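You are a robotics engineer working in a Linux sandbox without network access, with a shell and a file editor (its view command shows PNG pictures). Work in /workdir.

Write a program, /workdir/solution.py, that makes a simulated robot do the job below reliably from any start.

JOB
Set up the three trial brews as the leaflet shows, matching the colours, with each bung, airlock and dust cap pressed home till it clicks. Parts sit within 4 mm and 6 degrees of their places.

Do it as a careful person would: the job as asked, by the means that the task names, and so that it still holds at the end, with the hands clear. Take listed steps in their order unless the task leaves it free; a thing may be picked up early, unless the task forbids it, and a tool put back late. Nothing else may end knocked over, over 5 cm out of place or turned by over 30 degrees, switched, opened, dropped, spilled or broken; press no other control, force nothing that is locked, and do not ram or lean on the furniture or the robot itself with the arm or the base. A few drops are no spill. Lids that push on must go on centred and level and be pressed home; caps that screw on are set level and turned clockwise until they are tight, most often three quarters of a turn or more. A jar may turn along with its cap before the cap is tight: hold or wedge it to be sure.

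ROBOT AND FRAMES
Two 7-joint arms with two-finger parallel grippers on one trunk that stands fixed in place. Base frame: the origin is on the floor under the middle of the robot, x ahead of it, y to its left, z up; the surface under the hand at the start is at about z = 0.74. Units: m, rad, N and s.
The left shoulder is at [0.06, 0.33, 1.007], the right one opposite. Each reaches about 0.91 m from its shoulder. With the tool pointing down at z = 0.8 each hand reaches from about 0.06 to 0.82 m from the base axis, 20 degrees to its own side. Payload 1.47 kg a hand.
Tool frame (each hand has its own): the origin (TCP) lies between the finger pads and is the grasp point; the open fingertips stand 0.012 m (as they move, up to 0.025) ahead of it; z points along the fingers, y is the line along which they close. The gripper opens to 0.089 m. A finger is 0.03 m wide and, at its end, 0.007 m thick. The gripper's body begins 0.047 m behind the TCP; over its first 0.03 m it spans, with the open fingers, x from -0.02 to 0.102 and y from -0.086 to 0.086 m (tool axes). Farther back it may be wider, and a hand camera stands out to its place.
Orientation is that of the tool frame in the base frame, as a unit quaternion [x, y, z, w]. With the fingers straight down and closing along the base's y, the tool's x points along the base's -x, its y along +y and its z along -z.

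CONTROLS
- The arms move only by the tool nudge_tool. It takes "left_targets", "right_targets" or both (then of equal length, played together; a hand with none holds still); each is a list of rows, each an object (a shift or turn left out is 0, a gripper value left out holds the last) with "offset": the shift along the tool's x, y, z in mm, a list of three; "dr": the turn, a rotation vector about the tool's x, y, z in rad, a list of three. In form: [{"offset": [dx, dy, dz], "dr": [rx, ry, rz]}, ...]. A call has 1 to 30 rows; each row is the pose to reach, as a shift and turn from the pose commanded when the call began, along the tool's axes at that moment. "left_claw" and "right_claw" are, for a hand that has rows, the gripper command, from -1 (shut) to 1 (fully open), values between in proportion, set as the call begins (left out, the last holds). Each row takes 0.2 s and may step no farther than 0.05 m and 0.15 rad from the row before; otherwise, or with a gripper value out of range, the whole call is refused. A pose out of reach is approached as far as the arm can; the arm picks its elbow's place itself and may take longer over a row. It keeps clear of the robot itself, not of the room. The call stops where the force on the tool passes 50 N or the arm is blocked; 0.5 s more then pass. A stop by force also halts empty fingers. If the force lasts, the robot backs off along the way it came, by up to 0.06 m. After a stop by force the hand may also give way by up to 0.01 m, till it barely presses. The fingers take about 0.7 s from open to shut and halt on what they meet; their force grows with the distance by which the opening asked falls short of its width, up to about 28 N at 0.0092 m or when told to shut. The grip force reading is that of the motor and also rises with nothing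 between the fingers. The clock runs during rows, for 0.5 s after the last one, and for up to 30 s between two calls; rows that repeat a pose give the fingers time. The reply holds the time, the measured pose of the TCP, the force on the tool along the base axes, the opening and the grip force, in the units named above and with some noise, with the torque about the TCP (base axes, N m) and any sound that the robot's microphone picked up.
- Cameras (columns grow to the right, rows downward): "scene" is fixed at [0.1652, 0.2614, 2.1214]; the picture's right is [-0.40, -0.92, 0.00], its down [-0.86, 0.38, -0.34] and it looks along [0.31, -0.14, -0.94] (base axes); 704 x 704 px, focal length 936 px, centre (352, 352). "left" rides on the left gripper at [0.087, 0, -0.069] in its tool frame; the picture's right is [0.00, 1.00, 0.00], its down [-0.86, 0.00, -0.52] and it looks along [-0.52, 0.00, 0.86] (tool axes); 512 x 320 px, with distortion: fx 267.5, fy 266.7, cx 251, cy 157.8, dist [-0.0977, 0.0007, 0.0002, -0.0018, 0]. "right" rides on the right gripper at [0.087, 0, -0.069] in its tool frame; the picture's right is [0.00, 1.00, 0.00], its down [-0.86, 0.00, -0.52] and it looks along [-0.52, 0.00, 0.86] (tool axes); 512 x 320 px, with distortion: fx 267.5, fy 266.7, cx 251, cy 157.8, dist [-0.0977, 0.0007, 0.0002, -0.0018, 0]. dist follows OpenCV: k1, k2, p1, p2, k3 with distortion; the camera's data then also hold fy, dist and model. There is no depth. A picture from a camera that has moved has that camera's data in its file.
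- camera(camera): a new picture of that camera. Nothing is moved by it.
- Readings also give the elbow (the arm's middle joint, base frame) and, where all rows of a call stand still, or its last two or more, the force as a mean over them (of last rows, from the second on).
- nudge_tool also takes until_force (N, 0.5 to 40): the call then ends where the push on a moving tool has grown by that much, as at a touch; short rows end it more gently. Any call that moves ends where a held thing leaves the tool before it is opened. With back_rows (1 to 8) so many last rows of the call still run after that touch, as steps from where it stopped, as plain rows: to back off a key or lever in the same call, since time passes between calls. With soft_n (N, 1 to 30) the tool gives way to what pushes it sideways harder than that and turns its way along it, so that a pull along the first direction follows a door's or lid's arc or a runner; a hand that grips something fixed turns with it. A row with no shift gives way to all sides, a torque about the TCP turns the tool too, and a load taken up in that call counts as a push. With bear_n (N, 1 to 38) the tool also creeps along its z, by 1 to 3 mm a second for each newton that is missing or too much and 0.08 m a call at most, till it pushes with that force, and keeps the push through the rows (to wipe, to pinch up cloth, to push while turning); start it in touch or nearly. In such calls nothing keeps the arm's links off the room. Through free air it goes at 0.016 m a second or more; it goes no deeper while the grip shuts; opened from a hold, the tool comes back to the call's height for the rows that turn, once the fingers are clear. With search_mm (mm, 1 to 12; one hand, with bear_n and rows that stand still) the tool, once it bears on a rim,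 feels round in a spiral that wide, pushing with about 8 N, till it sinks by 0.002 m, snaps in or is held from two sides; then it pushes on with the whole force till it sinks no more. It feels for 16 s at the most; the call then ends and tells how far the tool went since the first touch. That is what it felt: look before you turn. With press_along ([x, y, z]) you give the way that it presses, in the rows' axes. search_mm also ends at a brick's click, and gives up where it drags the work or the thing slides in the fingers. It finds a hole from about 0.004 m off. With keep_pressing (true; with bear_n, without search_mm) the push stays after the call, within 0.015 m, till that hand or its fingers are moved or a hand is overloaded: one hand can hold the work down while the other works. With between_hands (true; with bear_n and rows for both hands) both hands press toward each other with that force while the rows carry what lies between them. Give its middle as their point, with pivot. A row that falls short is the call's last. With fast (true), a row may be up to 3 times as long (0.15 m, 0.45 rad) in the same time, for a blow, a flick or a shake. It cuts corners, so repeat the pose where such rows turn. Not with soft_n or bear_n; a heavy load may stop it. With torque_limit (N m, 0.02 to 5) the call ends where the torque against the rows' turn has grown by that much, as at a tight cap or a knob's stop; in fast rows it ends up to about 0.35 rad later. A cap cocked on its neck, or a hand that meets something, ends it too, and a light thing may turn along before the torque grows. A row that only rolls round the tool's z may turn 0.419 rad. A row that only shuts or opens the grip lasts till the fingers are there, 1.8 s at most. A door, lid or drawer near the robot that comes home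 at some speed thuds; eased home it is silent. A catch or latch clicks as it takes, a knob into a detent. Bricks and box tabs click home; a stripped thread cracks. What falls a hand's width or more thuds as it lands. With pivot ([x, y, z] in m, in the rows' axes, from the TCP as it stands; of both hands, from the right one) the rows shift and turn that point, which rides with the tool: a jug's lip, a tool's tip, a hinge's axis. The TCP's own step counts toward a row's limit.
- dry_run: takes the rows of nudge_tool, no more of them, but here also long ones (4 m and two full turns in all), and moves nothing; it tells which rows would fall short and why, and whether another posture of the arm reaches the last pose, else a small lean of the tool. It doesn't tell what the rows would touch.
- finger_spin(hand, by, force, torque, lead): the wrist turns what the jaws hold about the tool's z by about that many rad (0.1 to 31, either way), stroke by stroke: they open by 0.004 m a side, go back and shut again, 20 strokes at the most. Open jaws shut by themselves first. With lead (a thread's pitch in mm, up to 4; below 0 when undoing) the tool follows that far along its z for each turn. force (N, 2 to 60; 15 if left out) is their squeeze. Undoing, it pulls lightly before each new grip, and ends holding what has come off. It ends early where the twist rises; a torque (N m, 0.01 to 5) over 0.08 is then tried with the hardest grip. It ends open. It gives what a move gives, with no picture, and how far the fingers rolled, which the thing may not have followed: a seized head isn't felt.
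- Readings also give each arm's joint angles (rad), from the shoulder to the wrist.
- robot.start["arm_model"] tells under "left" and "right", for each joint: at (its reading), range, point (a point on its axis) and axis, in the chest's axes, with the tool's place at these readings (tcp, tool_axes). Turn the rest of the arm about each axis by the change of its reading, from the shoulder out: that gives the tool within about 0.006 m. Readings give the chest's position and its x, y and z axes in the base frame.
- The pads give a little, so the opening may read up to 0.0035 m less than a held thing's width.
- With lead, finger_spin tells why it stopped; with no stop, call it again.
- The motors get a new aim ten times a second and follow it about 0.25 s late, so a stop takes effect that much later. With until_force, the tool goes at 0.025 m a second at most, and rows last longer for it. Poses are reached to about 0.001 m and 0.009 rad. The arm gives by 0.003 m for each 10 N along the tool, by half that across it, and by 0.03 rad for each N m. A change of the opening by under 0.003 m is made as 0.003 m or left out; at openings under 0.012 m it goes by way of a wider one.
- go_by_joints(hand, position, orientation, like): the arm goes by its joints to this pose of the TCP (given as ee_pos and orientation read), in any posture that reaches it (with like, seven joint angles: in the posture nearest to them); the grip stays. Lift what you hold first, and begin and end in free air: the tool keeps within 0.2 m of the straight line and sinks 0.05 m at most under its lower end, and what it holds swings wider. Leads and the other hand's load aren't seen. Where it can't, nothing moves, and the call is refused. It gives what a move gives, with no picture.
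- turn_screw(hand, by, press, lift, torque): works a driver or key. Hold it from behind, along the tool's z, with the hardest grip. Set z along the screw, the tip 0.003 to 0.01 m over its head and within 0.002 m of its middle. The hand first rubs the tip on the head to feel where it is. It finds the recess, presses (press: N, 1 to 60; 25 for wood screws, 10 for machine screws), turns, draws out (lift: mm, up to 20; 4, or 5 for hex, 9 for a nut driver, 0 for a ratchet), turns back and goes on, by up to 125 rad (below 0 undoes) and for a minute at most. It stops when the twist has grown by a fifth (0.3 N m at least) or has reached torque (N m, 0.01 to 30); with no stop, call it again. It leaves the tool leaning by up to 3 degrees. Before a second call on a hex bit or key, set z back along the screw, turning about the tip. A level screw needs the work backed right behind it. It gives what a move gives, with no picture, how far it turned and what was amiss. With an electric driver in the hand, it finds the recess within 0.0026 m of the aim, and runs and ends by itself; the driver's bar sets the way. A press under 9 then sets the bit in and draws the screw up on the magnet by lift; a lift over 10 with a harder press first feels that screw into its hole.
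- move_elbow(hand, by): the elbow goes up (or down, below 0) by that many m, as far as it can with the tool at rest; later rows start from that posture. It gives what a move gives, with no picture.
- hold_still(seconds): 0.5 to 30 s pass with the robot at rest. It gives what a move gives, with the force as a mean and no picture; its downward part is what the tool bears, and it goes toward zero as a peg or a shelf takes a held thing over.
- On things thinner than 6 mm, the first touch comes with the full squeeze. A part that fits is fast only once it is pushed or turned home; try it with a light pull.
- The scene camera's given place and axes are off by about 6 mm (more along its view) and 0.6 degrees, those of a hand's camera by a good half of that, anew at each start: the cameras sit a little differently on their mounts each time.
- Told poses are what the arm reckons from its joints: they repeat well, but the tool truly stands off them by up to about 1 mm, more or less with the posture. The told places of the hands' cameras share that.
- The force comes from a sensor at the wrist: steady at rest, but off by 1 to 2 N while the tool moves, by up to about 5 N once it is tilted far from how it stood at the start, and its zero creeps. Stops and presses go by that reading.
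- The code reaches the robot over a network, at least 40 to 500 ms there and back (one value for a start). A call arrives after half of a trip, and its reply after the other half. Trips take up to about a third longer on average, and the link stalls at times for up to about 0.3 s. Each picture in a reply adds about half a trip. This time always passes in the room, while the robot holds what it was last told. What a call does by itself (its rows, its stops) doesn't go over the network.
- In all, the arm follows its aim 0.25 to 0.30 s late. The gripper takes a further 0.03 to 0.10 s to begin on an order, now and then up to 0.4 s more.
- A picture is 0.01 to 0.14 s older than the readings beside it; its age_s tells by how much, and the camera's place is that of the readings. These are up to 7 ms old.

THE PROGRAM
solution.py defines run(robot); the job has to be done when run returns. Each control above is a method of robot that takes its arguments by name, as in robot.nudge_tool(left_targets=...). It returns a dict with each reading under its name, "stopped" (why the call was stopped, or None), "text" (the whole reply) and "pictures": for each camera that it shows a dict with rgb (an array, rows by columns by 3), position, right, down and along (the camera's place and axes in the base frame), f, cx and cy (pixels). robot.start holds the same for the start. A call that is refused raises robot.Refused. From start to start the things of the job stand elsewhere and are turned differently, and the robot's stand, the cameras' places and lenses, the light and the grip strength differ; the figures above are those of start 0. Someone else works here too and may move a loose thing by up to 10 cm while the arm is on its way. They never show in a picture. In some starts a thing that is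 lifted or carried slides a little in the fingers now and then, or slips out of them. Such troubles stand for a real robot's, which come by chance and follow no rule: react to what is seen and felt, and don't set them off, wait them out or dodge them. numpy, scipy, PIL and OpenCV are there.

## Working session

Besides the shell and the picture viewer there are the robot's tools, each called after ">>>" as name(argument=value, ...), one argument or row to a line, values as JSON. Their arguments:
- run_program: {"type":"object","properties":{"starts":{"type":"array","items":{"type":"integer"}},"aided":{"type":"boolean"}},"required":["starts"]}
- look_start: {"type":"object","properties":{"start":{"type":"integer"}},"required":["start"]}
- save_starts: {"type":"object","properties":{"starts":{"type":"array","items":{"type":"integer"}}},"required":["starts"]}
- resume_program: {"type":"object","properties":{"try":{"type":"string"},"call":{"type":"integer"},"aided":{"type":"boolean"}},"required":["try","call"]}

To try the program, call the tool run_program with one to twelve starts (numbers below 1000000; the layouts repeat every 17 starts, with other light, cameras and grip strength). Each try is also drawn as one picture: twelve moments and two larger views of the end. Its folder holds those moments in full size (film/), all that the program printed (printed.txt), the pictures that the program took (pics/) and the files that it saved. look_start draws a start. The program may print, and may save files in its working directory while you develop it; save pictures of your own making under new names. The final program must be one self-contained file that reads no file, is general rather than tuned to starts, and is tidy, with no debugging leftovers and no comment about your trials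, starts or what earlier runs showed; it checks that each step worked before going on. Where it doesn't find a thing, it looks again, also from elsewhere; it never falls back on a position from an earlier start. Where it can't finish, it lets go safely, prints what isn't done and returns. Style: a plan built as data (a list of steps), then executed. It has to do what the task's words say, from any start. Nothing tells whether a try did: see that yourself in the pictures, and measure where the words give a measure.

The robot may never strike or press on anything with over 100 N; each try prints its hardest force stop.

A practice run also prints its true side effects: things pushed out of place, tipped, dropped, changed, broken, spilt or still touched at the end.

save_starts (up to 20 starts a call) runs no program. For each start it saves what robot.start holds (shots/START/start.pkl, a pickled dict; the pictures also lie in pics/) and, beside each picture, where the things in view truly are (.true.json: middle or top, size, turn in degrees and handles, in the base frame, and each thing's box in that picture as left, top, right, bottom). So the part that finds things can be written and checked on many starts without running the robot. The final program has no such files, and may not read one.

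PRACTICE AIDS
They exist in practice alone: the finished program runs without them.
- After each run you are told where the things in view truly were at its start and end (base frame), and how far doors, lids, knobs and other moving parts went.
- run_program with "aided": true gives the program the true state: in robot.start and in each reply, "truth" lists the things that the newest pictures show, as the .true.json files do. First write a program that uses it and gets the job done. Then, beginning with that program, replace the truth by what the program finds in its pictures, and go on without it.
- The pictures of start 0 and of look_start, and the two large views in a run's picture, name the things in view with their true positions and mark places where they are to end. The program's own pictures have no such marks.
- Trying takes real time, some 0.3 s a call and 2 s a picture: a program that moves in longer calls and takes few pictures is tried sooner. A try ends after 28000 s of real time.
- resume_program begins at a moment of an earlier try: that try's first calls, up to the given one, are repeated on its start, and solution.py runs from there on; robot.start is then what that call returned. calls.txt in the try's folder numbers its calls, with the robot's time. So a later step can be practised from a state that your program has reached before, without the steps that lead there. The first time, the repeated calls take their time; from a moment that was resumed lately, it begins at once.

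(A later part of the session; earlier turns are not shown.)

```bash
cd /workdir && cat src/f_find.py src/g_parts.py
```

```text
# ----------------------------------------------------------------------------------------------
# Finding things on the table
# ----------------------------------------------------------------------------------------------
CELL = 0.005
FLOOR_PLAN = np.stack(np.meshgrid(np.arange(0.15, 1.2, CELL), np.arange(-0.95, 0.85, CELL), [0.0], indexing="ij"), -1)[:, :, 0]
LEAFLET_SHEET = pose(turn((0, -np.radians(60), 0)), (0.081, 0, 0.132))     # from the middle of its foot


def seen_at(views, name, points):
    """For each view and point: the value of a map there, and whether the point is in sight."""
    pixels = [view.project(points) for view in views]
    return (np.array([sample(view.map(name), at) for view, at in zip(views, pixels)]),
            np.array([sample(view.open, at) for view, at in zip(views, pixels)]) > 0.9)


def showing(views, point, most=6):
    """The nearest views that have a point in sight."""
    found = [view for view in views if sample(view.open, view.project(point)[None])[0] > 0.9]
    return sorted(found, key=lambda view: norm(view.eye - point))[:most]


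def votes(views, name, points, least=1):
    """How well the views agree that a map's colour is at some points; at least so many have to see them."""
    values, seen = seen_at(views, name, points)
    return np.sum(values * seen, 0) / np.maximum(seen.sum(0), least)


def peaks(values, width, count, least):
    """The indices of the highest local peaks."""
    found = np.argwhere((values == ndimage.maximum_filter(values, width)) & (values > least))
    return [tuple(index) for index in sorted(found, key=lambda index: -values[tuple(index)])[:count]]


def border(length, width):
    """Points along the edge of a rectangle."""
    steps = np.linspace(-0.5, 0.5, 16)
    return np.vstack([grid(steps, (-0.5, 0.5), [0]), grid((-0.5, 0.5), steps, [0])]) * (length, width, 0)


def find_sheet(views, name, size, face, spots):
    """The (x, y, yaw) of a rectangle of some colour, near the best of some spots, and how clearly it shows."""
    def contrast(tried, band):
        inside, outside = (votes(views, name, apply(level(tried) @ face, border(*(np.array(size) + 2 * by))), 2)
                           for by in (-band, band))
        return inside.mean(1) - outside.mean(1)

    spot, step = spots[contrast(spots, 0.02).argmax()], 0.016
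    while step > 0.0004:
        near = spot + step * grid((0, -1, 1), (0, -1, 1), (0, -7, 7))
        best = contrast(near, max(step, 0.003)).argmax()
        spot, step = near[best], step if best else step / 2
    return spot, contrast(spot[None], 0.008)[0]


def find_flat(views, name, sizes, height, within, count):
    """Flat rectangles of some colour, the clearest first, each as (spot, size, clearness)."""
    shown = ndimage.gaussian_filter(votes(views, name, FLOOR_PLAN + height * UP, 2) * within, 0.05 / CELL)
    found = []
    for index in peaks(shown, int(0.15 / CELL), count, 0.15):
        spots = FLOOR_PLAN[index] + grid((-0.02, 0, 0.02), (-0.02, 0, 0.02), circle(24)[:12])
        tried = [(*find_sheet(views, name, size, pose(position=height * UP), spots), size) for size in sizes]
        found.append(max(tried, key=lambda sheet: sheet[1]))
    return [(spot, size, score) for spot, score, size in sorted(found, key=lambda sheet: -sheet[1])]


def find_table(views):
    """The cells of the floor plan that the table covers."""
    green = ndimage.binary_opening(votes(views, "green", FLOOR_PLAN + TABLE * UP, 2) > 0.7, np.ones((7, 7)))
    labels, _ = ndimage.label(green)
    if not labels.any():
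        raise Trouble("the table is not in sight")
    cells = FLOOR_PLAN[labels == np.bincount(labels[green]).argmax()]
    low, high = np.percentile(cells, [0.3, 99.7], axis=0)
    return np.all((FLOOR_PLAN >= low) & (FLOOR_PLAN <= high), -1)


def find_leaflet(views):
    spots = grid(np.arange(0.55, 1.05, 0.02), np.arange(-0.6, 0.5, 0.03), [0])
    spot, score = find_sheet(views, "white", (0.305, 0.42), shifted(LEAFLET_SHEET, TABLE * UP), spots)
    sheet = level(spot, TABLE) @ LEAFLET_SHEET
    return [Box.between((-0.156, -0.212, -0.2), (0.156, 0.212, 0), sheet)] if score > 0.15 else []


def find_boards(views, table):
    """The boards, and the rack: its dark side shows along one edge of one of them."""
    boards, racks = [], []
    for spot, size, score in find_flat(views, "wood", ((0.22, 0.22), (0.22, 0.2), (0.2, 0.22)), BOARD_TOP, table, 2):
        if score < 0.3:
            continue
        boards.append(Box.between((-size[0] / 2, -size[1] / 2, 0), (size[0] / 2, size[1] / 2, 0.01), level(spot, TABLE)))
        for frame in level(spot + circle(4)[:, None] * UP, TABLE) if size[0] == size[1] else ():
            side, top = (votes(views, "wood", apply(frame, grid(np.linspace(-0.09, 0.09, 19), [y], [z]))).mean()
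                         for y, z in ((0.055, 0.016), (0.075, 0.032)))
            racks.append((top - side, Box.between((-0.1, 0.055, 0), (0.1, 0.095, 0.032), frame)))
    return boards + [rack for _, rack in sorted(racks, key=lambda rack: -rack[0])[:1]]


def find_cloth(views, table, known):
    """Boxes round whatever else covers much of the table, such as a cloth."""
    cells = FLOOR_PLAN + 0.76 * UP
    covered = table & (votes(views, "green", cells) < 0.2) & (clearance(known, cells[:, :, None]) > 0.03)
    labels, _ = ndimage.label(covered)
    found = []
    for label in np.unique(labels[ndimage.binary_erosion(covered, np.ones((17, 17)))]):
        middle, size, angle = cv2.minAreaRect(np.float32(cells[labels == label][:, :2]))
        found.append(Box(level((*middle, np.radians(angle)), TABLE), np.r_[np.array(size) / 2, 0.06]))
    return found


def align_holder(views, holder):
    """The holder moved onto its dots, and how many of them were seen."""
    normal, pull, count = np.diag([1e-3, 1e-3, 1e-4]), np.zeros(3), 0
    for colour in holder.colours:
        expected = holder.dot(colour)
        near = [view for view in showing(views, expected.middle) if likeness([view], expected) > 0.15]
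        dot = fit_outline(near, expected, SLIDING)
        if likeness(near, dot) > 0.55:
            arm = expected.middle - holder.frame[:3, 3]
            slopes = np.array([[1, 0, -arm[1]], [0, 1, arm[0]]])
            normal, pull = normal + slopes.T @ slopes, pull + slopes.T @ (dot.middle - expected.middle)[:2]
            count += 1
    change = level(np.linalg.solve(normal, pull))
    frame = pose(change[:3, :3] @ holder.frame[:3, :3], holder.frame[:3, 3] + change[:3, 3])
    return Holder(frame, holder.colours), count


def find_holder(views, table):
    """The holder, with the colours of its wells as its dots show them; None if it isn't seen."""
    tried, shifts, swings = [], np.arange(-0.016, 0.017, 0.004), np.arange(-0.08, 0.09, 0.04)
    for spot, _, clearness in find_flat(views, "dark wood", ((0.28, 0.1),), HOLDER_TOP, table, 3):
        frames = level(spot + grid(shifts, shifts, np.r_[swings, swings + np.pi]), HOLDER_TOP)
        dots = apply(frames, WELLS + DOT_OFFSET)[:, :, None] + 0.005 * heading(circle(4))
        shown = {colour: votes(views, colour, dots, 2).mean(2) for colour in COLOURS}
        for colours in itertools.permutations(COLOURS):
            scores = clearness + sum(shown[colour][:, i] for i, colour in enumerate(colours))
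            tried.append((scores.max(), Holder(frames[scores.argmax()], colours)))
    if not tried:
        return None
    holder, dots = align_holder(views, max(tried, key=lambda holder: holder[0])[1])
    return holder if dots >= 2 else None


# ----------------------------------------------------------------------------------------------
# Finding the parts
# ----------------------------------------------------------------------------------------------
FLOOR = (TABLE + BOARD_TOP) / 2
CREDIBLE, ABSENT = 0.7, 0.42                                        # credibilities at which a part is there, and is not


def sightings(views, shade, cells, taken, count):
    """Points above some cells of the floor plan at which the views agree on a colour."""
    big = shade.endswith("liquid")
    points = cells[:, :, None] + np.array((0.77, 0.785, 0.8, 0.815) if big else (0.752, 0.762, 0.775, 0.79, 0.805))[:, None] * UP
    agreed = votes(views, shade, points, min(len(views), 3) - 0.5) ** 2
    agreed *= clearance(taken, points[..., None, :], enough=0.01) > 0.005
    agreed = ndimage.gaussian_filter(agreed, np.array((1, 1, 0)) * (0.015 if big else 0.005) / CELL)
    found = []
    for index in peaks(agreed, (5, 5, 5), 3 * count, 0.08):
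        around = tuple(slice(max(i - 2, 0), i + 3) for i in index)
        point = np.average(points[around].reshape(-1, 3), 0, agreed[around].ravel() ** 4)
        if len(found) < count and all(norm(point - other) > (0.05 if big else 0.018) for other in found):
            found.append(point)
    return found


@lru_cache
def resting(kind):
    """The ways a part can rest on a floor: its axes, its middles and points in its coloured bulk."""
    axes = [UP, -UP]
    for lean in np.radians((12, 25, 45, 60, 70, 80, 90, 112, 135)):
        axes += list(heading(circle(max(6, round(24 * np.sin(lean))))) * np.sin(lean) + UP * np.cos(lean))
    parts = [Part(kind, "", np.zeros(3), axis) for axis in axes if axis[2] > -0.01 or kind != CAP]
    parts = [replace(part, middle=-part.lowest * UP) for part in parts]
    cloud = np.random.default_rng(0).uniform((-1, -1, 0), 1, (2000, 3)) * (kind.radius, kind.radius, kind.height)
    cloud = cloud[distance_to(kind.painted, cloud[:, 2], norm(cloud[:, :2])) < 0][:60]
    return (np.array([part.axis for part in parts]), np.array([part.middle for part in parts]),
            np.array([apply(part.frame, cloud) for part in parts]))


def guesses(views, kind, colour, point, fixtures, floor=FLOOR, count=4):
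    """The likeliest poses of a part that rests on a floor and whose colour shows at a point."""
    shade, (axes, middles, bulk) = Part(kind, colour, point, UP).shade, resting(kind)
    base, step = np.r_[point[:2], floor], kind.radius / 6
    reach = round(0.7 * kind.size / step)
    shifts = grid(np.arange(-reach, reach + 1), np.arange(-reach, reach + 1), [0])
    cells = np.round(bulk / step).astype(int)
    low, high = cells.min((0, 1)) - shifts[-1], cells.max((0, 1)) + shifts[-1]
    agreed = votes(views, shade, base + step * grid(*map(np.arange, low, high + 1)), 2) ** 2
    size = high - low + 1
    strides = np.array([size[1] * size[2], size[2], 1])
    filled = np.array([agreed[(shifts @ strides)[:, None] + own].mean(1) for own in (cells - low) @ strides])
    weights = np.exp(40 * (filled - filled.max(1, keepdims=True)))
    middles = base + middles + step * weights @ shifts / weights.sum(1, keepdims=True)
    scores = np.zeros(len(axes))
    for view in views:
        where = window(view, point, 1.5 * kind.size)
        stride = max(1, round((where[1].stop - where[1].start) / 36))
        where = tuple(slice(span.start, span.stop, stride) for span in where)
        seen = view.open[where] > 0
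        rays = view.camera.sights[where][seen] @ view.frame[:3, :3].T
        inside = ramp(outline_distance(view.eye, rays, middles - axes * kind.height / 2, axes, kind.painted), 0.002, -0.002)
        scores += inside @ (view.maps[shade][where][seen] / 255 - 0.3) * (stride * norm(point - view.eye)) ** 2
    chosen, free = [], clearance(fixtures, bulk + (middles - resting(kind)[1])[:, None], enough=0.01) > -0.008
    for index in np.argsort(-scores):
        if len(chosen) < count and free[index] and all(axes[index] @ axes[other] < 0.8 for other in chosen):
            chosen.append(index)
    return [Part(kind, colour, middles[i], axes[i]) for i in chosen]


def neck_shown(views, bottle):
    """How clearly the glass of a bottle's neck shows where it should be."""
    points = apply(bottle.frame, grid((-0.007, 0.007), (-0.007, 0.007), (0.112, 0.12, 0.128)))
    return votes(views, "glass", points).mean()


def credibility(views, part):
    """How well the pictures bear out a part's pose."""
    return likeness(views, part) + 2 * edge_support(views, part) + (0.2 * neck_shown(views, part) if part.kind == BOTTLE else 0)


def settled(views, part):
    """A part fitted to the pictures from a rough pose; straight, if that fits nearly as well."""
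    if part.kind == BOTTLE:
        part = fit_edges(views, part, 0.4 * LOOSE)
    else:
        part = fit_edges(views, fit_outline(views, part), np.diag([0.002] * 3 + [0.05 + 0.25 * (part.kind == CAP)] * 3))
    if min(part.lean, np.pi - part.lean) < np.radians(12):
        straight = fit_edges(views, replace(part, axis=UP * np.sign(part.axis[2])), 0.1 * UNTURNED)
        if credibility(views, straight) > credibility(views, part) - 0.05:
            sag = min((TABLE - straight.lowest, BOARD_TOP - straight.lowest), key=abs)
            return replace(straight, middle=straight.middle + sag * (abs(sag) < 0.004) * UP)
    return part


def overlap(one, other):
    middles, _ = one.balls()
    return other.distance(middles).min() < 0


def alike(one, other, within=0.008):
    return norm(one.middle - other.middle) < within and one.axis @ other.axis > 0.85


def candidates(views, kind, colour, points, fixtures):
    """Fits of a part at some points, each with its score. The last of the fixtures is the holder."""
    tried, found = [], []
    for point, floor in itertools.product(points, (FLOOR, HOLDER_TOP)):
        near = showing(views, point)
        if len(near) < 2 or floor > FLOOR and fixtures[-1].distance(np.r_[point[:2], floor]) > 0.001:
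            continue
        rough = [(likeness(near, guess), guess) for guess in guesses(near, kind, colour, point, fixtures, floor)]
        for score, guess in rough:
            if score > max(0.2, 0.6 * max(score for score, _ in rough)) and not any(alike(guess, other) for other in tried):
                part = settled(near, guess)
                tried += [guess, part]
                sunk = 0.003 - clearance(fixtures, part.balls()[0][None], enough=0.01)[0]
                found.append((credibility(near, part) - 30 * max(abs(part.lowest - floor) - 0.008, sunk, 0), part))
    return sorted(found, key=lambda fit: -fit[0])[:8]


def find_parts(views, kinds, colour, points, fixtures):
    """The parts of one colour that best explain some points."""
    options = [[fit for fit in candidates(views, kind, colour, points, fixtures) if fit[0] > CREDIBLE] + [(0.0, None)]
               for kind in kinds]

    def worth(choice):
        parts = [part for _, part in choice if part]
        apart = not any(overlap(one, other) for one, other in itertools.permutations(parts, 2))
        return sum((score - 0.5) ** 2 for score, part in choice if part) if apart else -1
    return [part for _, part in max(itertools.product(*options), key=worth) if part]
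```

```bash
cd /workdir && cat src/h_arm.py src/i_scene.py
```

```text
# ----------------------------------------------------------------------------------------------
# Moving an arm
# ----------------------------------------------------------------------------------------------
WIDE_OPEN = 0.089
TRAVEL_MARGIN = 0.04
GRIPPER_BOXES = (((-0.021, -0.05, -0.075), (0.021, 0.05, -0.043)), ((-0.038, -0.05, -0.15), (0.038, 0.05, -0.075)),
                 ((-0.058, -0.017, -0.114), (-0.03, 0.017, -0.078)))
GRIPPER_BALLS = ((0.093, 0, -0.079, 0.026), (0.07, 0, -0.096, 0.016), (0.05, 0, -0.11, 0.016), (0, -0.05, -0.165, 0.02),
                 (0, 0, -0.17, 0.048), (0, 0, -0.21, 0.048), (0, 0, -0.25, 0.048), (0, 0, -0.28, 0.05))


@lru_cache
def hand_balls(millimetres):
    """Balls (x, y, z, radius) that cover the hand at an opening, in the tool frame."""
    boxes = finger_boxes(millimetres / 1000) + list(GRIPPER_BOXES)
    covers = [(0.009, 0.0), (0.014, 0.001), (0.02, 0.003), (0.03, 0.004)] * 2 + [(0.03, 0.008)] * 3
    return np.vstack([grid(*(np.linspace(a, b, 2 + int((b - a) / spacing)) for a, b in zip(*box)), [radius])
                      for box, (spacing, radius) in zip(boxes, covers)] + [GRIPPER_BALLS])


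def hand_room(things, tools, gap, enough, tips_only=False):
    """How far the hand stays from some things at each of many poses."""
    balls = hand_balls(round(1000 * gap))
    balls = balls[balls[:, 3] == 0] if tips_only else balls
    return np.concatenate([clearance(things, apply(tools[i:i + 200], balls[:, :3]), balls[:, 3], enough)
                           for i in range(0, len(tools), 200)] + [[]])


class Arm:
    """One arm with its gripper and camera."""

    def __init__(self, robot, readings, hand):
        self.robot, self.readings, self.hand = robot, readings, hand
        chest = pose(np.array(readings["chest axes"]).T, readings["chest position"])
        self.kinematics = Kinematics(readings["arm_model"][hand], chest)
        self.picture = readings["pictures"][hand]
        self.camera = Camera(self.picture, self.tool)
        self.parked = self.kinematics.solve(pose(leaning(0.0, 0.0), self.kinematics.shoulder + (0.22, 0, 0.12))[None])[0][0]
        self.held = None            # the part in the jaws, in the tool frame
        self.clicks = 0

    @property
    def tool(self):
        return pose(Rotation.from_quat(self.read("orientation")).as_matrix(), self.read("ee_pos"))

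    @property
    def posture(self):
        return np.array(self.read("joint angles"))

    @property
    def gap(self):
        return min(max(self.read("finger_gap"), 0.0), WIDE_OPEN)

    @property
    def force(self):
        return np.array(self.read("force"))

    def read(self, name):
        return self.readings[f"{self.hand}_{name}"]

    def call(self, control, **arguments):
        """Runs a control and takes up its readings. Returns why it was stopped, if it was."""
        try:
            reply = getattr(self.robot, control)(**arguments)
        except self.robot.Refused as refusal:
            raise NoWay(f"a move was refused ({refusal})") from refusal
        self.readings.update(reply)
        self.clicks += (reply.get("heard") or "").count("snap")
        stopped = reply.get("stopped") or ""
        if self.held and ("left the tool" in stopped or self.gap < 0.004):
            lost, self.held = self.held, None
            raise Trouble(f"the {lost} slipped out of the fingers")
        return "" if "left the tool" in stopped else stopped

    def nudge(self, rows, **options):
        return self.call("nudge_tool", **{f"{self.hand}_targets": rows}, **options)

    def jaws(self, gap):
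        self.nudge([{"offset": [0, 0, 0]}], **{f"{self.hand}_claw": float(np.clip(2 * gap / WIDE_OPEN - 1, -1, 1))})

    def line(self, goal, step=0.02, **options):
        """Goes straight towards a pose. Returns why it was stopped, if it was."""
        change = np.linalg.inv(self.tool) @ goal
        shift, swing = change[:3, 3], turn_of(change[:3, :3])
        count = int(np.clip(np.ceil(max(norm(shift) / step, norm(swing) / 0.1)), 1, 30))
        return self.nudge([{"offset": (1000 * share * shift).tolist(), "dr": (share * swing).tolist()}
                           for share in np.arange(1, count + 1) / count], **options)

    def move(self, goal, within=0.001, step=0.02):
        """Goes straight to a pose through free air."""
        for _ in range(3):
            stopped = self.line(goal, step)
            if stopped:
                raise Trouble(f"the hand was stopped ({stopped})")
            if norm(self.tool[:3, 3] - goal[:3, 3]) < within:
                return

    def rise(self, by):
        self.move(shifted(self.tool, by), within=0.01, step=0.03)

    def view(self):
        """The latest picture."""
        return View(self.camera, self.picture, self.tool, self.gap)

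    def look(self):
        self.call("hold_still", seconds=0.5)
        self.call("camera", camera=self.hand)
        self.picture = self.readings["pictures"][self.hand]
        view = self.view()
        view.paint()
        return view

    def links(self, postures):
        """Tool poses, and balls that cover the arm from the elbow to the wrist."""
        tools, points, axes = self.kinematics.forward(postures)
        elbow, wrist = points[:, 3], points[:, 5]
        middles = [elbow + share * (wrist - elbow) for share in (0, 0.25, 0.5, 0.75)]
        middles += [wrist + side * 0.05 * axes[:, 5] for side in (-1, 1)]
        return tools, np.stack(middles, 1), np.array([0.085, 0.08, 0.07, 0.07, 0.068, 0.068])

    def body(self, posture):
        """The whole arm as something to keep clear of."""
        tools, middles, radii = self.links(posture)
        upper = np.linspace(self.kinematics.shoulder, middles[0, 0], 4)
        hand = apply(tools[0], np.array([[0, 0, -0.02], [0.03, 0, -0.1], [0, 0, -0.19], [0, 0, -0.27]]))
        return Balls(np.vstack([middles[0], upper, hand]), np.r_[radii, [0.09] * 4, 0.09, 0.1, 0.07, 0.07])

    def room(self, postures, things):
        """Tool poses, and how far the arm, the hand and what it holds stay from some things."""
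        tools, middles, radii = self.links(postures)
        rooms = [clearance(things, middles, radii), hand_room(things, tools, self.gap, 0.06)]
        if self.held:
            middles, radii = self.held.balls()
            rooms.append(clearance(things, apply(tools, middles), radii))
        return tools, np.min(rooms, 0)

    def waypoints(self, start, goal):
        """Postures through which a way between two postures may lead."""
        ends, random = self.kinematics.forward([start, goal])[0], np.random.default_rng(round(self.readings["clock"]))
        tools, seeds = [], []
        for share, rise, back in itertools.product((0, 0.25, 0.5, 0.75, 1), (0.05, 0.13, 0.24), (0, 0.25)):
            tool = blend(*ends, share)
            towards = (self.kinematics.shoulder - tool[:3, 3]) * (1, 1, 0)
            tools.append(shifted(tool, rise * UP + back * (towards + random.normal(0, 0.05, 3))))
            seeds.append(start + share * (goal - start))
        postures, reached = self.kinematics.follow(np.array(tools), seeds)
        return np.vstack([postures[reached], self.parked])

    def route(self, goal, things):
        """Postures that lead to a goal clear of some things, with an open bottle kept about upright."""
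        nodes = np.vstack([self.posture, goal, self.waypoints(self.posture, goal)])
        ends, rooms = self.room(nodes[:2], things)

        def leans(tools):
            return angle_between(tools[:, :3, :3] @ self.held.axis, UP) if self.held and self.held.kind.liquid else np.zeros(1)

        def passable(start, end):
            tools, room = self.room(np.linspace(start, end, 4 + int(np.abs(end - start).max() / 0.05)), things)
            away = norm(tools[:, None, :3, 3] - ends[:, :3, 3])
            needed = np.minimum((np.minimum(rooms - 0.002, 0.7 * rooms) + 0.25 * away).min(1), TRAVEL_MARGIN)
            return np.all(room >= needed) and leans(tools).max() <= leans(ends).max() + 0.4

        lengths, checked = cdist(nodes, nodes) + 0.3, set()
        for _ in range(150):
            distances, onward = dijkstra(lengths, indices=1, return_predecessors=True)
            if np.isinf(distances[0]):
                break
            path = [0]
            while path[-1] != 1:
                path.append(onward[path[-1]])
            for i, j in zip(path, path[1:]):
                if (i, j) not in checked and not passable(nodes[i], nodes[j]):
                    lengths[i, j] = lengths[j, i] = np.inf
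                    break
                checked.add((i, j))
            else:
                return nodes[path[1:]]
        raise NoWay("there is no clear way for the arm")

    def swing(self, start, goal):
        """Goes by the joints to a posture; in shorter legs where the tool would sag, stray or turn far, or where it is refused."""
        tools = self.kinematics.forward(np.linspace(start, goal, 21))[0]
        places, turning = tools[:, :3, 3], np.abs(goal - start).max()
        strays = norm(places - np.linspace(places[0], places[-1], len(places))).max() > 0.12
        if not strays and turning < 2.2 and places[:, 2].min() > places[(0, -1), 2].min() - 0.03:
            with contextlib.suppress(NoWay):
                stopped = self.call("go_by_joints", hand=self.hand, position=places[-1].tolist(), like=goal.tolist(),
                                    orientation=Rotation.from_matrix(tools[-1, :3, :3]).as_quat().tolist())
                if stopped:
                    raise Trouble(f"the arm was stopped ({stopped})")
                return
        if turning < 0.2:
            return self.move(tools[-1], within=0.01)
        self.swing(start, (start + goal) / 2)
        self.swing((start + goal) / 2, goal)

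    def travel(self, goal, things):
        if norm((self.kinematics.forward(goal)[0][0] - self.tool).ravel()) > 0.015:
            for posture in self.route(goal, things):
                self.swing(self.posture, posture)
# ----------------------------------------------------------------------------------------------
# What is known of the table
# ----------------------------------------------------------------------------------------------
def masked(view, parts):
    """A copy of a view without what some parts cover."""
    view = copy.copy(view)
    view.open = view.open.copy()
    for part in parts:
        where, distance = drawn(view, part, part.kind.solid)
        view.open[where] *= distance > 0.002
    return view


class Scene:
    def __init__(self, arms):
        self.bases = [Balls(arm.kinematics.shoulder - np.arange(0, 0.3, 0.05)[:, None] * UP, np.full(6, 0.085))
                      for arm in arms]
        self.floor = [Box.between((0.15, -1, 0), (1.5, 1, 0.92))]  # until the table has been seen
        self.fixtures = [Box.between((0.85, -1, 0), (1.5, 1, 1.01))]
        self.leaflet, self.cloth, self.table, self.holder = [], [], None, None
        self.loose = {}             # by kind and colour
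        self.placed = {colour: [] for colour in COLOURS}
        self.doubted = True         # whether the whole table has to be looked at again

    def in_well(self, shape, colour):
        return Part.standing(shape, colour, self.seat(BOTTLE, colour).foot)

    def brew(self, colour):
        """What stands in a well so far, as one part."""
        return self.in_well(BREW_WITH[self.placed[colour][-1]], colour)

    def seat(self, kind, colour):
        """A part as it is to end."""
        return Part.standing(kind, colour, self.holder.well(colour) + (BREW_WITH[kind].height - kind.height - BOTTLE.sinks) * UP)

    def parts(self, without=None):
        """The loose parts and the brews, but for the one that a given part is or belongs to."""
        parts = list(self.loose.values()) + [self.brew(colour) for colour in COLOURS if self.placed[colour]]
        return [part for part in parts if not without or part.colour != without.colour or part.distance(without.middle) > 0]

    def furniture(self):
        return self.bases + self.fixtures + self.leaflet + self.cloth + ([self.holder.box()] if self.holder else [])

    def missing(self):
        return [(kind, colour) for kind in KINDS for colour in COLOURS
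                if (kind, colour) not in self.loose and kind not in self.placed[colour]]

    def take_in(self, views):
        """Finds everything anew in views of the whole table."""
        if self.table is None:
            table = find_table(views)
            (_, right, _), (back, left, _) = FLOOR_PLAN[table].min(0), FLOOR_PLAN[table].max(0)
            boards = find_boards(views, table)
            self.floor = [Box.between((-0.1, -1.5, 0), (1.5, 1.5, TABLE))] + boards[:2]
            self.fixtures = boards[2:] + [Box.between((back + 0.01, -2, 0), (2, 2, 2.5)),
                                          Box.between((-1, left + 0.03, 0), (2, 2, 2.5)),
                                          Box.between((-1, -2, 0), (2, right - 0.03, 2.5))]
            self.table = table
        self.leaflet = find_leaflet(views) or self.leaflet
        holder = find_holder(views, self.table)
        self.holder = holder or self.holder
        if self.holder:
            self.cloth = find_cloth(views, self.table, self.floor[1:] + self.leaflet + [self.holder.box()])
            self.loose = {}
            self.search(views)
        self.doubted = not holder
        if not holder:
            raise Trouble("the holder is not in sight")

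    def search(self, views):
        """Looks in some views for the parts whose place isn't known."""
        cells = FLOOR_PLAN[np.ix_(self.table.any(1), self.table.any(0))]
        solid = self.leaflet + [self.holder.box()]
        for group, colour in itertools.product((KINDS[:1], KINDS[1:]), COLOURS):
            kinds = [kind for kind in group if (kind, colour) in self.missing()]
            if kinds:
                taken = self.floor[1:] + self.furniture() + [part for part in self.parts()
                                                             if part.colour == colour or part.kind.liquid]
                points = sightings(views, colour + " liquid" * kinds[0].liquid, cells, taken, 3 * len(kinds) + 1)
                for part in find_parts(views, kinds, colour, points, solid):
                    self.loose[part.kind, colour] = part

    def of(self, views, part):
        """The views that show a part, without what stands before it."""
        others = [other for other in self.parts(without=part) if norm(other.middle - part.middle) < 0.25]
        return [masked(view, [other for other in others if norm(other.middle - view.eye) < norm(part.middle - view.eye)])
                for view in views if showing([view], part.middle) or showing([view], part.top)]

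    def review(self, views, wanted):
        """Fits a part and its neighbours to new views, and looks for those that are no longer there."""
        count = len(self.loose)
        for key, part in list(self.loose.items()):
            near = self.of(views, part) if norm(part.middle - wanted.middle) < 0.16 else []
            if len(near) > (0 if part is wanted else 2):
                starts = [part] + (guesses(near, part.kind, part.colour, part.middle, [])[:2] if part is wanted else [])
                fits = [settled(near, start) for start in starts]
                fit = max(fits, key=lambda fit: credibility(near, fit))
                if credibility(near, fit) > CREDIBLE:
                    self.loose[key] = fit
                elif credibility(near, fit) < ABSENT:
                    del self.loose[key]
        if self.loose.get((wanted.kind, wanted.colour)) is wanted:
            del self.loose[wanted.kind, wanted.colour]
        if len(self.loose) < count:
            self.search(views)

    def fit_brew(self, views, brew):
        """A brew as the views show it; None if they don't."""
        near = self.of(views, brew)
        rocking = np.c_[np.eye(3)[:2] * brew.kind.height / 2, np.eye(3)[:2]]
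        brew = fit_edges(near, brew, np.vstack([0.1 * SLIDING, 0.02 * UNTURNED[2:], 0.02 * rocking])) if near else None
        return brew if near and credibility(near, brew) > CREDIBLE else None

    def follow(self, views, kind, colour):
        """Finds the holder again in close views, and gives what stands below the seat of a part."""
        for anew in (False, True):
            holder = find_holder(views, self.table) if anew else self.holder
            holder, dots = align_holder(views, holder) if holder else (self.holder, 0)
            self.holder = holder
            brew = None if kind == BOTTLE else self.fit_brew(views, self.in_well(BELOW[kind], colour))
            if brew or kind == BOTTLE and dots >= 2:
                return brew
        self.doubted = True
        raise Trouble("the holder is not where it was")

    def free_spots(self, count):
        """Places on the table with plenty of room round them."""
        spots = FLOOR_PLAN[ndimage.binary_erosion(self.table, iterations=round(0.1 / CELL))][::7] + TABLE * UP
        scores = (clearance(self.furniture() + self.parts(), spots[:, None] + 0.015 * UP, enough=0.13)
                  + 2 * clearance(self.floor[1:], spots[:, None], enough=0.06)
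                  - 0.15 * np.hypot(spots[:, 0] - 0.45, np.abs(spots[:, 1]) - 0.25))
        chosen = []
        for _ in range(count):
            chosen.append(spots[scores.argmax()])
            scores[norm(spots - chosen[-1]) < 0.2] = -np.inf
        return chosen
```

```bash
cd /workdir && cat src/j_plan.py; cat src/dev_tail.py dev_tail.py dev_traces.py replay.py q.py build.py 2>/dev/null
```

```text
# ----------------------------------------------------------------------------------------------
# Planning how to take, set down and see a part
# ----------------------------------------------------------------------------------------------
SPINS = pose(turn(circle(24)[:, None] * UP))
OPENINGS = ((0.016, 0.0), (0.008, 0.7))                             # wider than the part, and the cost of that
TOUCHING = 0.0015                                                   # the least room for the hand
HOVER = 0.075                                                       # how far over its goal the hand stops to look
PRESSING_GAP = 0.022


@dataclass(eq=False)
class Hold:
    tool: np.ndarray        # in the part's frame
    width: float
    use: int
    cost: float
    family: tuple           # holds that differ only by a shift


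@dataclass(eq=False)
class Reach:
    """A tool pose, and how an arm gets there: from a posture, straight along a way."""
    arm: Arm
    tool: np.ndarray
    way: np.ndarray         # from the goal back to where it begins
    posture: np.ndarray
    opening: float
    cost: float
    hold: Hold = None


def contact(tools, grip):
    """For tool poses round a part's axis: how long a line the pads touch of a cylinder, and the height of its middle."""
    low, high, radius, _ = grip
    heights = np.arange(low + 0.0005, high, 0.001)
    points = apply(np.linalg.inv(tools), grid((-0.004, 0.004), [0], heights))
    depth = fingertip(2 * radius) - points[..., 2]
    touched = ((np.abs(points[..., 0]) < 0.016) & (depth > 0) & (depth < 0.034)).reshape(len(tools), 2, -1).all(1)
    return 0.001 * touched.sum(1), touched @ heights / np.maximum(touched.sum(1), 1)


@lru_cache
def holds(kind):
    """The ways in which the jaws can hold a kind of part."""
    found, below = [], Part.standing(BELOW[kind], "", (kind.sinks - BELOW[kind].height) * UP)
    whole = Part.standing(kind, "", np.zeros(3))
    for grip, degrees, side, aside in itertools.product(kind.grips, range(0, 181, 15), (1, -1), np.arange(-0.012, 0.013, 0.004)):
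        low, high, radius, use = grip
        axes = leaning(0.0, np.radians(degrees), side)
        tools = pose(axes, grid([aside], [0], np.arange(low - 0.02, high + 0.02, (high - low) / 12)) - axes[:, 2] * (fingertip(2 * radius) - 0.015))
        length, middle = contact(tools, grip)
        cost = (1.5 * (1 - np.minimum(length / min(high - low, 0.024), 1)) + 15 * np.abs(middle - (low + high) / 2)
                + 20 * abs(aside) + 0.5 * (degrees / 90) ** 2 + 0.2 * (side < 0))
        possible = (length > 0.0055) & (hand_room([whole], tools, 2 * radius + 0.008, 0.01) > TOUCHING)
        seats = possible & (hand_room([below], tools, 2 * radius, 0.01) > TOUCHING) & (degrees <= 90) & (use != FOR_SHIFTING)
        for chosen, own_use in ((seats, use), (possible & (use != FOR_UPRIGHT) & ~seats.any(), FOR_SHIFTING)):
            found += [Hold(tools[i], 2 * radius, own_use, cost[i], (low, degrees, side)) for i in np.flatnonzero(chosen)]
    if kind.height < WIDE_OPEN - 0.01:
        for side, aside, depth in itertools.product((1, -1), (-0.008, 0, 0.008), (0.006, 0.011)):
            axes = np.array([[0, 0, 1], [side, 0, 0], [0, side, 0]])
            tool = pose(axes, whole.middle - axes @ (aside, 0, fingertip(kind.height) - depth))
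            found.append(Hold(tool, kind.height, FOR_SHIFTING, 1.2 + 30 * abs(aside) - 30 * depth, ("ends", side)))
    return found


@lru_cache
def presses(kind):
    """Tool poses, in a part's frame, with the fingertips on the middle of its top."""
    leans = np.radians((0, 15, 30, 45))
    return [Hold(pose(axes, kind.height * UP - axes @ (-0.016 * (lean > 0), 0, fingertip(PRESSING_GAP))), PRESSING_GAP,
                 FOR_ALL, 2 * lean + 0.3 * (lean > 0), (lean,)) for lean, axes in zip(leans, leaning(0.0, leans))]


def rate(arm, tools, ways, costs, groups, width, opening, things, floor, close):
    """Adds to the costs of tool poses, and gives the postures at the start of their ways.

    The hand keeps well clear of the things, and just clear of the floor and what is close to it on purpose.
    Costs turn infinite where a pose can't be reached, or where its group has better ones."""
    postures = np.zeros((len(tools), 7))

    def judge(test, kept=len(tools)):
        order = np.lexsort((costs, groups))
        costs[order[np.arange(len(order)) - np.searchsorted(groups[order], groups[order]) >= kept]] = np.inf
        alive = np.flatnonzero(np.isfinite(costs))
        if len(alive):
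            costs[alive] += test(alive)

    def penalty(room, ample):
        return np.where(room > TOUCHING, ramp(room, ample, TOUCHING) ** 2, np.inf)

    def reachable(alive):
        there, strain = arm.kinematics.solve(tools[alive], 2)
        postures[alive], reached = arm.kinematics.follow(shifted(tools[alive], ways[alive]), there, 6)
        room = np.minimum(*(clearance(things + floor, *arm.links(ends)[1:]) for ends in (there, postures[alive])))
        return np.where(reached, strain + arm.kinematics.strain(postures[alive]) / 2, np.inf) + penalty(room, 0.04)

    def along_way(alive):
        poses = [shifted(tools[alive], share * ways[alive]) for share in (0, 0.2, 0.5, 1)]
        return (2 * penalty(np.min([hand_room(things, at, opening, 0.012) for at in poses], 0), 0.012)
                + penalty(np.min([hand_room(floor + close, at, opening, 0.004) for at in poses], 0), 0.0035))

    judge(lambda alive: np.where((tools[alive, 2, 2] < 0.05) & (np.abs(tools[alive, 2, 1]) < 0.55), 2 * np.abs(tools[alive, 2, 1]), np.inf))
    judge(lambda alive: penalty(hand_room(floor, tools[alive], width, 0.004, tips_only=True), 0.0035))
    judge(lambda alive: 0.5 * penalty(hand_room(things, tools[alive], opening, 0.008, tips_only=True), 0.008), kept=40)
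    judge(along_way, kept=4)
    judge(reachable, kept=2)
    return postures


def reaches(arm, frames, options, things, floor, close, openings=OPENINGS):
    """The best way to reach each of some holds on a part that may be at any of some frames, the best first."""
    best = {}
    for width, (spare, extra) in itertools.product({hold.width for hold in options}, openings):
        own = [hold for hold in options if hold.width == width]
        if min((reach.cost for reach in best.values()), default=np.inf) < extra + 0.5 and extra:
            continue
        tools = (frames @ np.array([hold.tool for hold in own])[:, None]).reshape(-1, 4, 4)
        across = tools[:, :3, 1]
        ways, opening = HOVER * unit(UP - across * across[:, 2:]), min(width + spare, WIDE_OPEN)
        families = np.unique([str(hold.family) for hold in own], return_inverse=True)[1]
        groups = (families[:, None] * len(frames) + np.arange(len(frames))).ravel()
        costs = np.repeat([hold.cost + extra for hold in own], len(frames))
        postures = rate(arm, tools, ways, costs, groups, width, opening, things, floor, close)
        costs += 0.1 * norm(postures - arm.posture)
        for i in np.flatnonzero(np.isfinite(costs)):
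            hold = own[i // len(frames)]
            if hold not in best or costs[i] < best[hold].cost:
                best[hold] = Reach(arm, tools[i], ways[i], postures[i], opening, costs[i], hold)
    return sorted(best.values(), key=lambda reach: reach.cost)


def best_of_families(found, count=2):
    chosen = []
    for reach in found:
        if sum(other.hold.family == reach.hold.family for other in chosen) < count:
            chosen.append(reach)
    return chosen


def viewpoints(arm, points, things, blockers, like=None):
    """Postures from which the camera has some points in plain sight, with their costs and the directions of sight.

    Those are best in which the tool is turned like a given pose: the camera then errs as it does on the held part."""
    if arm.held and arm.held.kind.liquid:
        axis = arm.tool[:3, :3] @ arm.held.axis
        axes = SPINS[:, :3, :3] @ turn(unit(np.cross(axis, UP)) * angle_between(axis, UP)) @ arm.tool[:3, :3]
    else:
        axes = leaning(*grid(circle(12), np.radians((-20, 0, 25, 50, 70))).T)
    middle, eye = points.mean(0), arm.camera.on_tool[:3, 3]
    distance = 0.17 + min(norm(points - middle).max(), 0.07)
    spots = np.array([(0.5, 0.36), (0.25, 0.36), (0.75, 0.36), (0.5, 0.2)])
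    sights = arm.camera.sight(spots * arm.camera.shape[::-1]) @ arm.camera.on_tool[:3, :3].T
    targets = np.vstack([eye + far * sights for far in distance + np.array((0, 0.06, 0.12))])
    tools = pose(axes[:, None], middle - np.einsum("aij,tj->ati", axes, targets)).reshape(-1, 4, 4)
    slant = angle_between(middle - apply(tools, eye), -UP)
    costs = 3 * (slant - 0.7) ** 2 + np.where(slant > 1.1, np.inf, 0)
    if like is not None:
        across = unit(like[:3, 1] * (1, 1, 0))
        shifts = grid(np.arange(-3, 4) * 0.03, np.arange(-3, 4) * 0.04, np.arange(-2, 3) * 0.035)
        tools = np.concatenate([tools, shifted(like, shifts @ np.array([across, np.cross(UP, across), UP]))])
        costs = np.r_[costs + 3, 4 * norm(shifts)]
    view, eyes = arm.view(), apply(tools, eye)
    view = masked(view, [arm.held.moved(view.tool)] if arm.held else [])
    seen = sample(cv2.erode(view.open, np.ones((15, 15)), borderValue=0), view.project(apply(view.tool @ np.linalg.inv(tools), points)))
    usable = np.flatnonzero(np.isfinite(costs) & (seen.mean(1) > 0.4))
    if not len(usable):
        return np.zeros((0, 7)), np.zeros(0), np.zeros((0, 3))
    lines = points[:, None] + (eyes[usable, None, None] - points[:, None]) * np.linspace(0.1, 0.7, 7)[:, None]
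    seen = seen[usable] * (clearance(blockers, lines, enough=0.004) > 0.002)
    postures, strain = arm.kinematics.solve(tools[usable], 2)
    rays = middle - eyes[usable]
    costs = costs[usable] + strain + 8 * (norm(rays) - distance) + 5 * (1 - seen.mean(1))
    usable = np.flatnonzero(costs < 10)
    usable = usable[arm.room(postures[usable], things)[1] > 0.02] if len(usable) else usable
    return postures[usable], costs[usable], unit(rays[usable])


# ---- dev only
import time, pickle, sys, traceback, os, functools
np.set_printoptions(suppress=True, linewidth=200, precision=3)
TRUE_NAME = {"bottle": "trial bottle", "bung": "bored bung", "airlock": "airlock", "dust cap": "dust cap"}
class Dev:
    out = None; depth = 0; truth = {}; clock = 0; job = None; n = 0; fresh = []; pics = 0
def log(*a):
    print(f"{Dev.n:4d} {Dev.clock:5.0f} " + " " * Dev.depth + " ".join(str(x) for x in a), file=Dev.out, flush=True)
def mm(v): return np.round(1000 * np.asarray(v), 1).tolist()
def versus(part, fresh=False):
    s = f"{part} at {np.round(part.middle, 3).tolist()} lean {np.degrees(part.lean):.1f} az {np.degrees(np.arctan2(part.axis[1], part.axis[0])):.0f}"
    ts = [t for t in (Dev.fresh if fresh else [t for ts in Dev.truth.values() for t in ts]) if t["name"] == TRUE_NAME.get(part.kind.name)]
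    if ts:
        t = min(ts, key=lambda t: norm(part.middle - t["centre"]))
        s += f" | ERR {mm(part.middle - t['centre'])} tilt {t['tilt']}"
    return s
def describe(r):
    if r is None: return None
    T = r.tool
    fam = tuple(x if isinstance(x, (str, int)) else round(float(x), 3) for x in r.hold.family)
    return f"{r.arm.hand[0]} fam{fam} c{r.cost:.1f}(h{r.hold.cost:.1f}) lean{np.degrees(angle_between(T[:3,2],-UP)):.0f} az{np.degrees(np.arctan2(T[1,2],T[0,2])):.0f} op{r.opening*1000:.0f}"
class Proxy:
    def __init__(s, robot, record=True):
        s.robot, s.start, s.Refused = robot, robot.start, robot.Refused
        s.rec = open("rec.pkl", "wb") if record else None
        s.calls = open("calls.log" if record else os.devnull, "w")
        s.keep(("start", {}, robot.start))
    def keep(s, item):
        name, kw, r = item
        if isinstance(r, dict):
            Dev.clock = r.get("clock", Dev.clock)
            if r.get("truth"):
                Dev.fresh = r["truth"]
                for t in r["truth"]:
                    old = [o for o in Dev.truth.get(t["name"], []) if norm(np.array(o["centre"]) - t["centre"]) > 0.012]
                    Dev.truth[t["name"]] = old + [t]
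            r = dict(r, pictures={h: {k: v for k, v in p.items() if k != "rgb"} for h, p in (r.get("pictures") or {}).items()})
        if s.rec: pickle.dump((name, kw, r), s.rec); s.rec.flush()
    def __getattr__(s, name):
        def call(**kw):
            try:
                r = getattr(s.robot, name)(**kw)
            except s.Refused as e:
                s.keep((name, kw, str(e))); print("REFUSED", name, e, file=s.calls); raise
            Dev.n += 1
            s.keep((name, kw, r))
            h = kw.get("hand") or ("left" if "left_targets" in kw else "right")
            if name not in ("camera", "hold_still"):
                rows = kw.get(h + "_targets")
                brief = {k: v for k, v in kw.items() if k not in ("hand", "like", "orientation", "position", h + "_targets", "press_along")}
                line = f"{name} {h} {len(rows) if rows else ''} {np.round(rows[-1]['offset'], 1).tolist() if rows else ''} {brief} -> {r[h + '_ee_pos']} F{r[h + '_force']} M{r[h + '_ft_torque']} gap {r[h + '_finger_gap']} {r['stopped'] or ''} {r.get('heard') or ''}"
                print(Dev.n, Dev.clock, line, file=s.calls, flush=True)
                if r.get("heard") or (r["stopped"] and "until_force" not in kw): log("!", r["stopped"] or "", r.get("heard") or "")
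            return r
        return call
def trace(cls, name, before=None, after=None):
    inner = getattr(cls, name, None)
    if inner is None: return
    @functools.wraps(inner)
    def outer(self, *a, **k):
        if before: log(name, before(self, *a, **k)); Dev.depth += 1
        try:
            r = inner(self, *a, **k)
        except Trouble as e:
            if not getattr(e, "logged", 0): log("TROUBLE in", name, ":", e); e.logged = 1
            raise
        finally:
            if before: Dev.depth -= 1
        if after:
            text = after(self, r, *a, **k)
            if text: log("=", name, text)
        return r
    setattr(cls, name, outer)
exec(DEV_TRACES)
real_run = run
def run(robot, record=True):
    Dev.out = open("log.txt", "w") if record else sys.stdout
    t0 = time.process_time()
    try:
        real_run(Proxy(robot, record))
    except Exception:
        log("CRASH", traceback.format_exc()); print("CRASH", traceback.format_exc()[-300:])
        if not record: raise
    import resource
    log("END cpu", round(time.process_time() - t0), "MB", resource.getrusage(resource.RUSAGE_SELF).ru_maxrss // 1024)
trace(Job, "survey", lambda s: setattr(Dev, "job", s) or "", lambda s, r: f"missing {[(k.name, c) for k, c in s.scene.missing()]} cam {[mm(a.camera.error) for a in s.arms]}")
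trace(Job, "place", lambda s, k, c: f"{c} {k.name}")
trace(Job, "press", lambda s, k, c: f"{c} {k.name}")
trace(Job, "make_room", lambda s, p: f"{p}")
trace(Job, "prepare", None, lambda s, r, *a, **k: versus(r[0]) + f" cred {credibility(s.scene.of(r[1], r[0]), r[0]):.2f} {'DETOUR' if r[2].rests is not None else ''} {r[2].cost:.1f} {describe(r[2].pick)}")
trace(Job, "take", None, lambda s, r, p, v, reach: f"gap {reach.arm.gap:.4f} in hand {mm(reach.arm.held.middle)} {reach.arm.held.axis}")
trace(Job, "look_past", None, lambda s, r, arm: arm.held and versus(arm.held.moved(r.tool), True) + f" in hand {mm(arm.held.middle)} {arm.held.axis} gap {arm.gap}")
trace(Job, "check", lambda s, k, c: c)
trace(Job, "replan", None, lambda s, r, *a: describe(r))
trace(Job, "examine", None, lambda s, r, *a: versus(r) if r else "NOT THERE")
trace(Scene, "fit_brew", None, lambda s, r, v, c: r and versus(Part.standing(BOTTLE, c.colour, r.foot, r.axis)) + f" cred {credibility(s.of(v, r), r):.2f}" or "NOT SEEN")
trace(Job, "probe", None, lambda s, r, arm, seated, k: f"{1000 * r:.1f} off {mm(arm.tool[:3, 3] - seated[:3, 3])[:2]} F {arm.read('force')}")
trace(Job, "push", None, lambda s, r, arm, seated, f: f"off {mm(arm.tool[:3, 3] - seated[:3, 3])} F {arm.read('force')} clicked {r}")
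trace(Job, "set_aside", lambda s, *a: "")
trace(Job, "recover", lambda s, *a: "")
trace(Job, "insert"); trace(Job, "fit")
trace(Arm, "travel")
PLAN[:] = [replace(step, action=getattr(Job, step.action.__name__)) for step in PLAN]
# usage: exec(open('replay.py').read()); job=replay('runs/014_start10', stop, own=True)  -> runs till call number `stop`, namespace G
import pickle,glob,sys,time,cv2,numpy as np,io,contextlib
from mont import mont
class Stop(BaseException): pass
def records(d):
    f=open(d+'/rec.pkl','rb');out=[]
    while True:
        try: out.append(pickle.load(f))
        except Exception: return out
class Replayer:
    class Refused(Exception): pass
    def __init__(s,d,stop):
        s.d,s.stop,s.n,s.i=d,stop,0,0;s.rec=records(d);s.start=s.fill(s.rec[0][2]);s.files=sorted(glob.glob(d+'/pics/*.png'))[3:]
    def fill(s,r):
        for h,p in r['pictures'].items(): p['rgb']=cv2.imread(f'{s.d}/pics/000_{h}.png' if s.i==0 else s.files.pop(0))[...,::-1].copy()
        return r
    def __getattr__(s,name):
        def call(**kw):
            s.i+=1
            if s.n>=s.stop or s.i>=len(s.rec): raise Stop()
            nm,k,r=s.rec[s.i]
            if nm!=name: print('DIVERGED at',s.n,nm,name);raise Stop()
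            if isinstance(r,str): raise s.Refused(r)
            s.n+=1;return s.fill(r)
        return call
def replay(d,stop=10**9,own=True,quiet=True,patch=None):
    G=globals()
    if own: exec(compile(open(d+'/solution.py').read(),d+'/solution.py','exec'),G)
    else: exec(compile(open('solution.py').read(),'solution.py','exec'),G)
    if patch: patch()
    try:
        with contextlib.redirect_stdout(io.StringIO()) if quiet else contextlib.nullcontext(): G['run'](Replayer(d,stop),record=False)
    except Stop as e:
        G['FRAMES']={};tb=e.__traceback__
        while tb: G['FRAMES'][tb.tb_frame.f_code.co_name]=dict(tb.tb_frame.f_locals);tb=tb.tb_next
    Dev.out=sys.stdout
    return Dev.job
src=open('data.py').read();exec(src[src.index('def overlay'):src.index('def close0')]);exec(src[src.index('def eov'):])
exec(open('replay.py').read())
KEEP=[]
def patch():
    inner=Scene.fit_brew
    def f(self,views,brew):
        r=inner(self,views,brew);KEEP.append((views,brew,r,self.holder));return r
    Scene.fit_brew=f
job=replay('runs/019_start3',179,patch=patch)
import inspect
for views,brew,r,h in KEEP:
    near=job.scene.of(views,brew)
    print(brew.middle,h.frame[:3,3],len(near),likeness(near,brew),edge_support(near,brew))
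views,brew,r,h=KEEP[0]
near=job.scene.of(views,brew)
rocking = np.c_[np.eye(3)[:2] * brew.kind.height / 2, np.eye(3)[:2]]
b = fit_edges(near, brew, np.vstack([0.1 * SLIDING, 0.02 * UNTURNED[2:], 0.02 * rocking]))
print(b.middle,likeness(near,b),edge_support(near,b))
ims=[]
for v in near:
    im=v.raw[...,::-1].copy()
    _,px,_=edges_of(v,b)
    for p in px: cv2.circle(im,tuple(p.round().astype(int)),0,(0,255,0))
    ims+=[im,cv2.cvtColor((v.maps['red liquid']*(0.4+0.6*v.open)).astype(np.uint8),cv2.COLOR_GRAY2BGR)]
mont(ims,2,'v/a.png',1.4)
import glob,sys
s='\n\n'.join(open(f).read().strip('\n')+'\n' for f in sorted(glob.glob('src/*.py')))
if 'dev' in sys.argv: s+=open('dev_tail.py').read().replace('exec(DEV_TRACES)',open('dev_traces.py').read())
open('solution.py','w').write(s);compile(s,'solution.py','exec');print(len(s.split('\n')),'lines')
```

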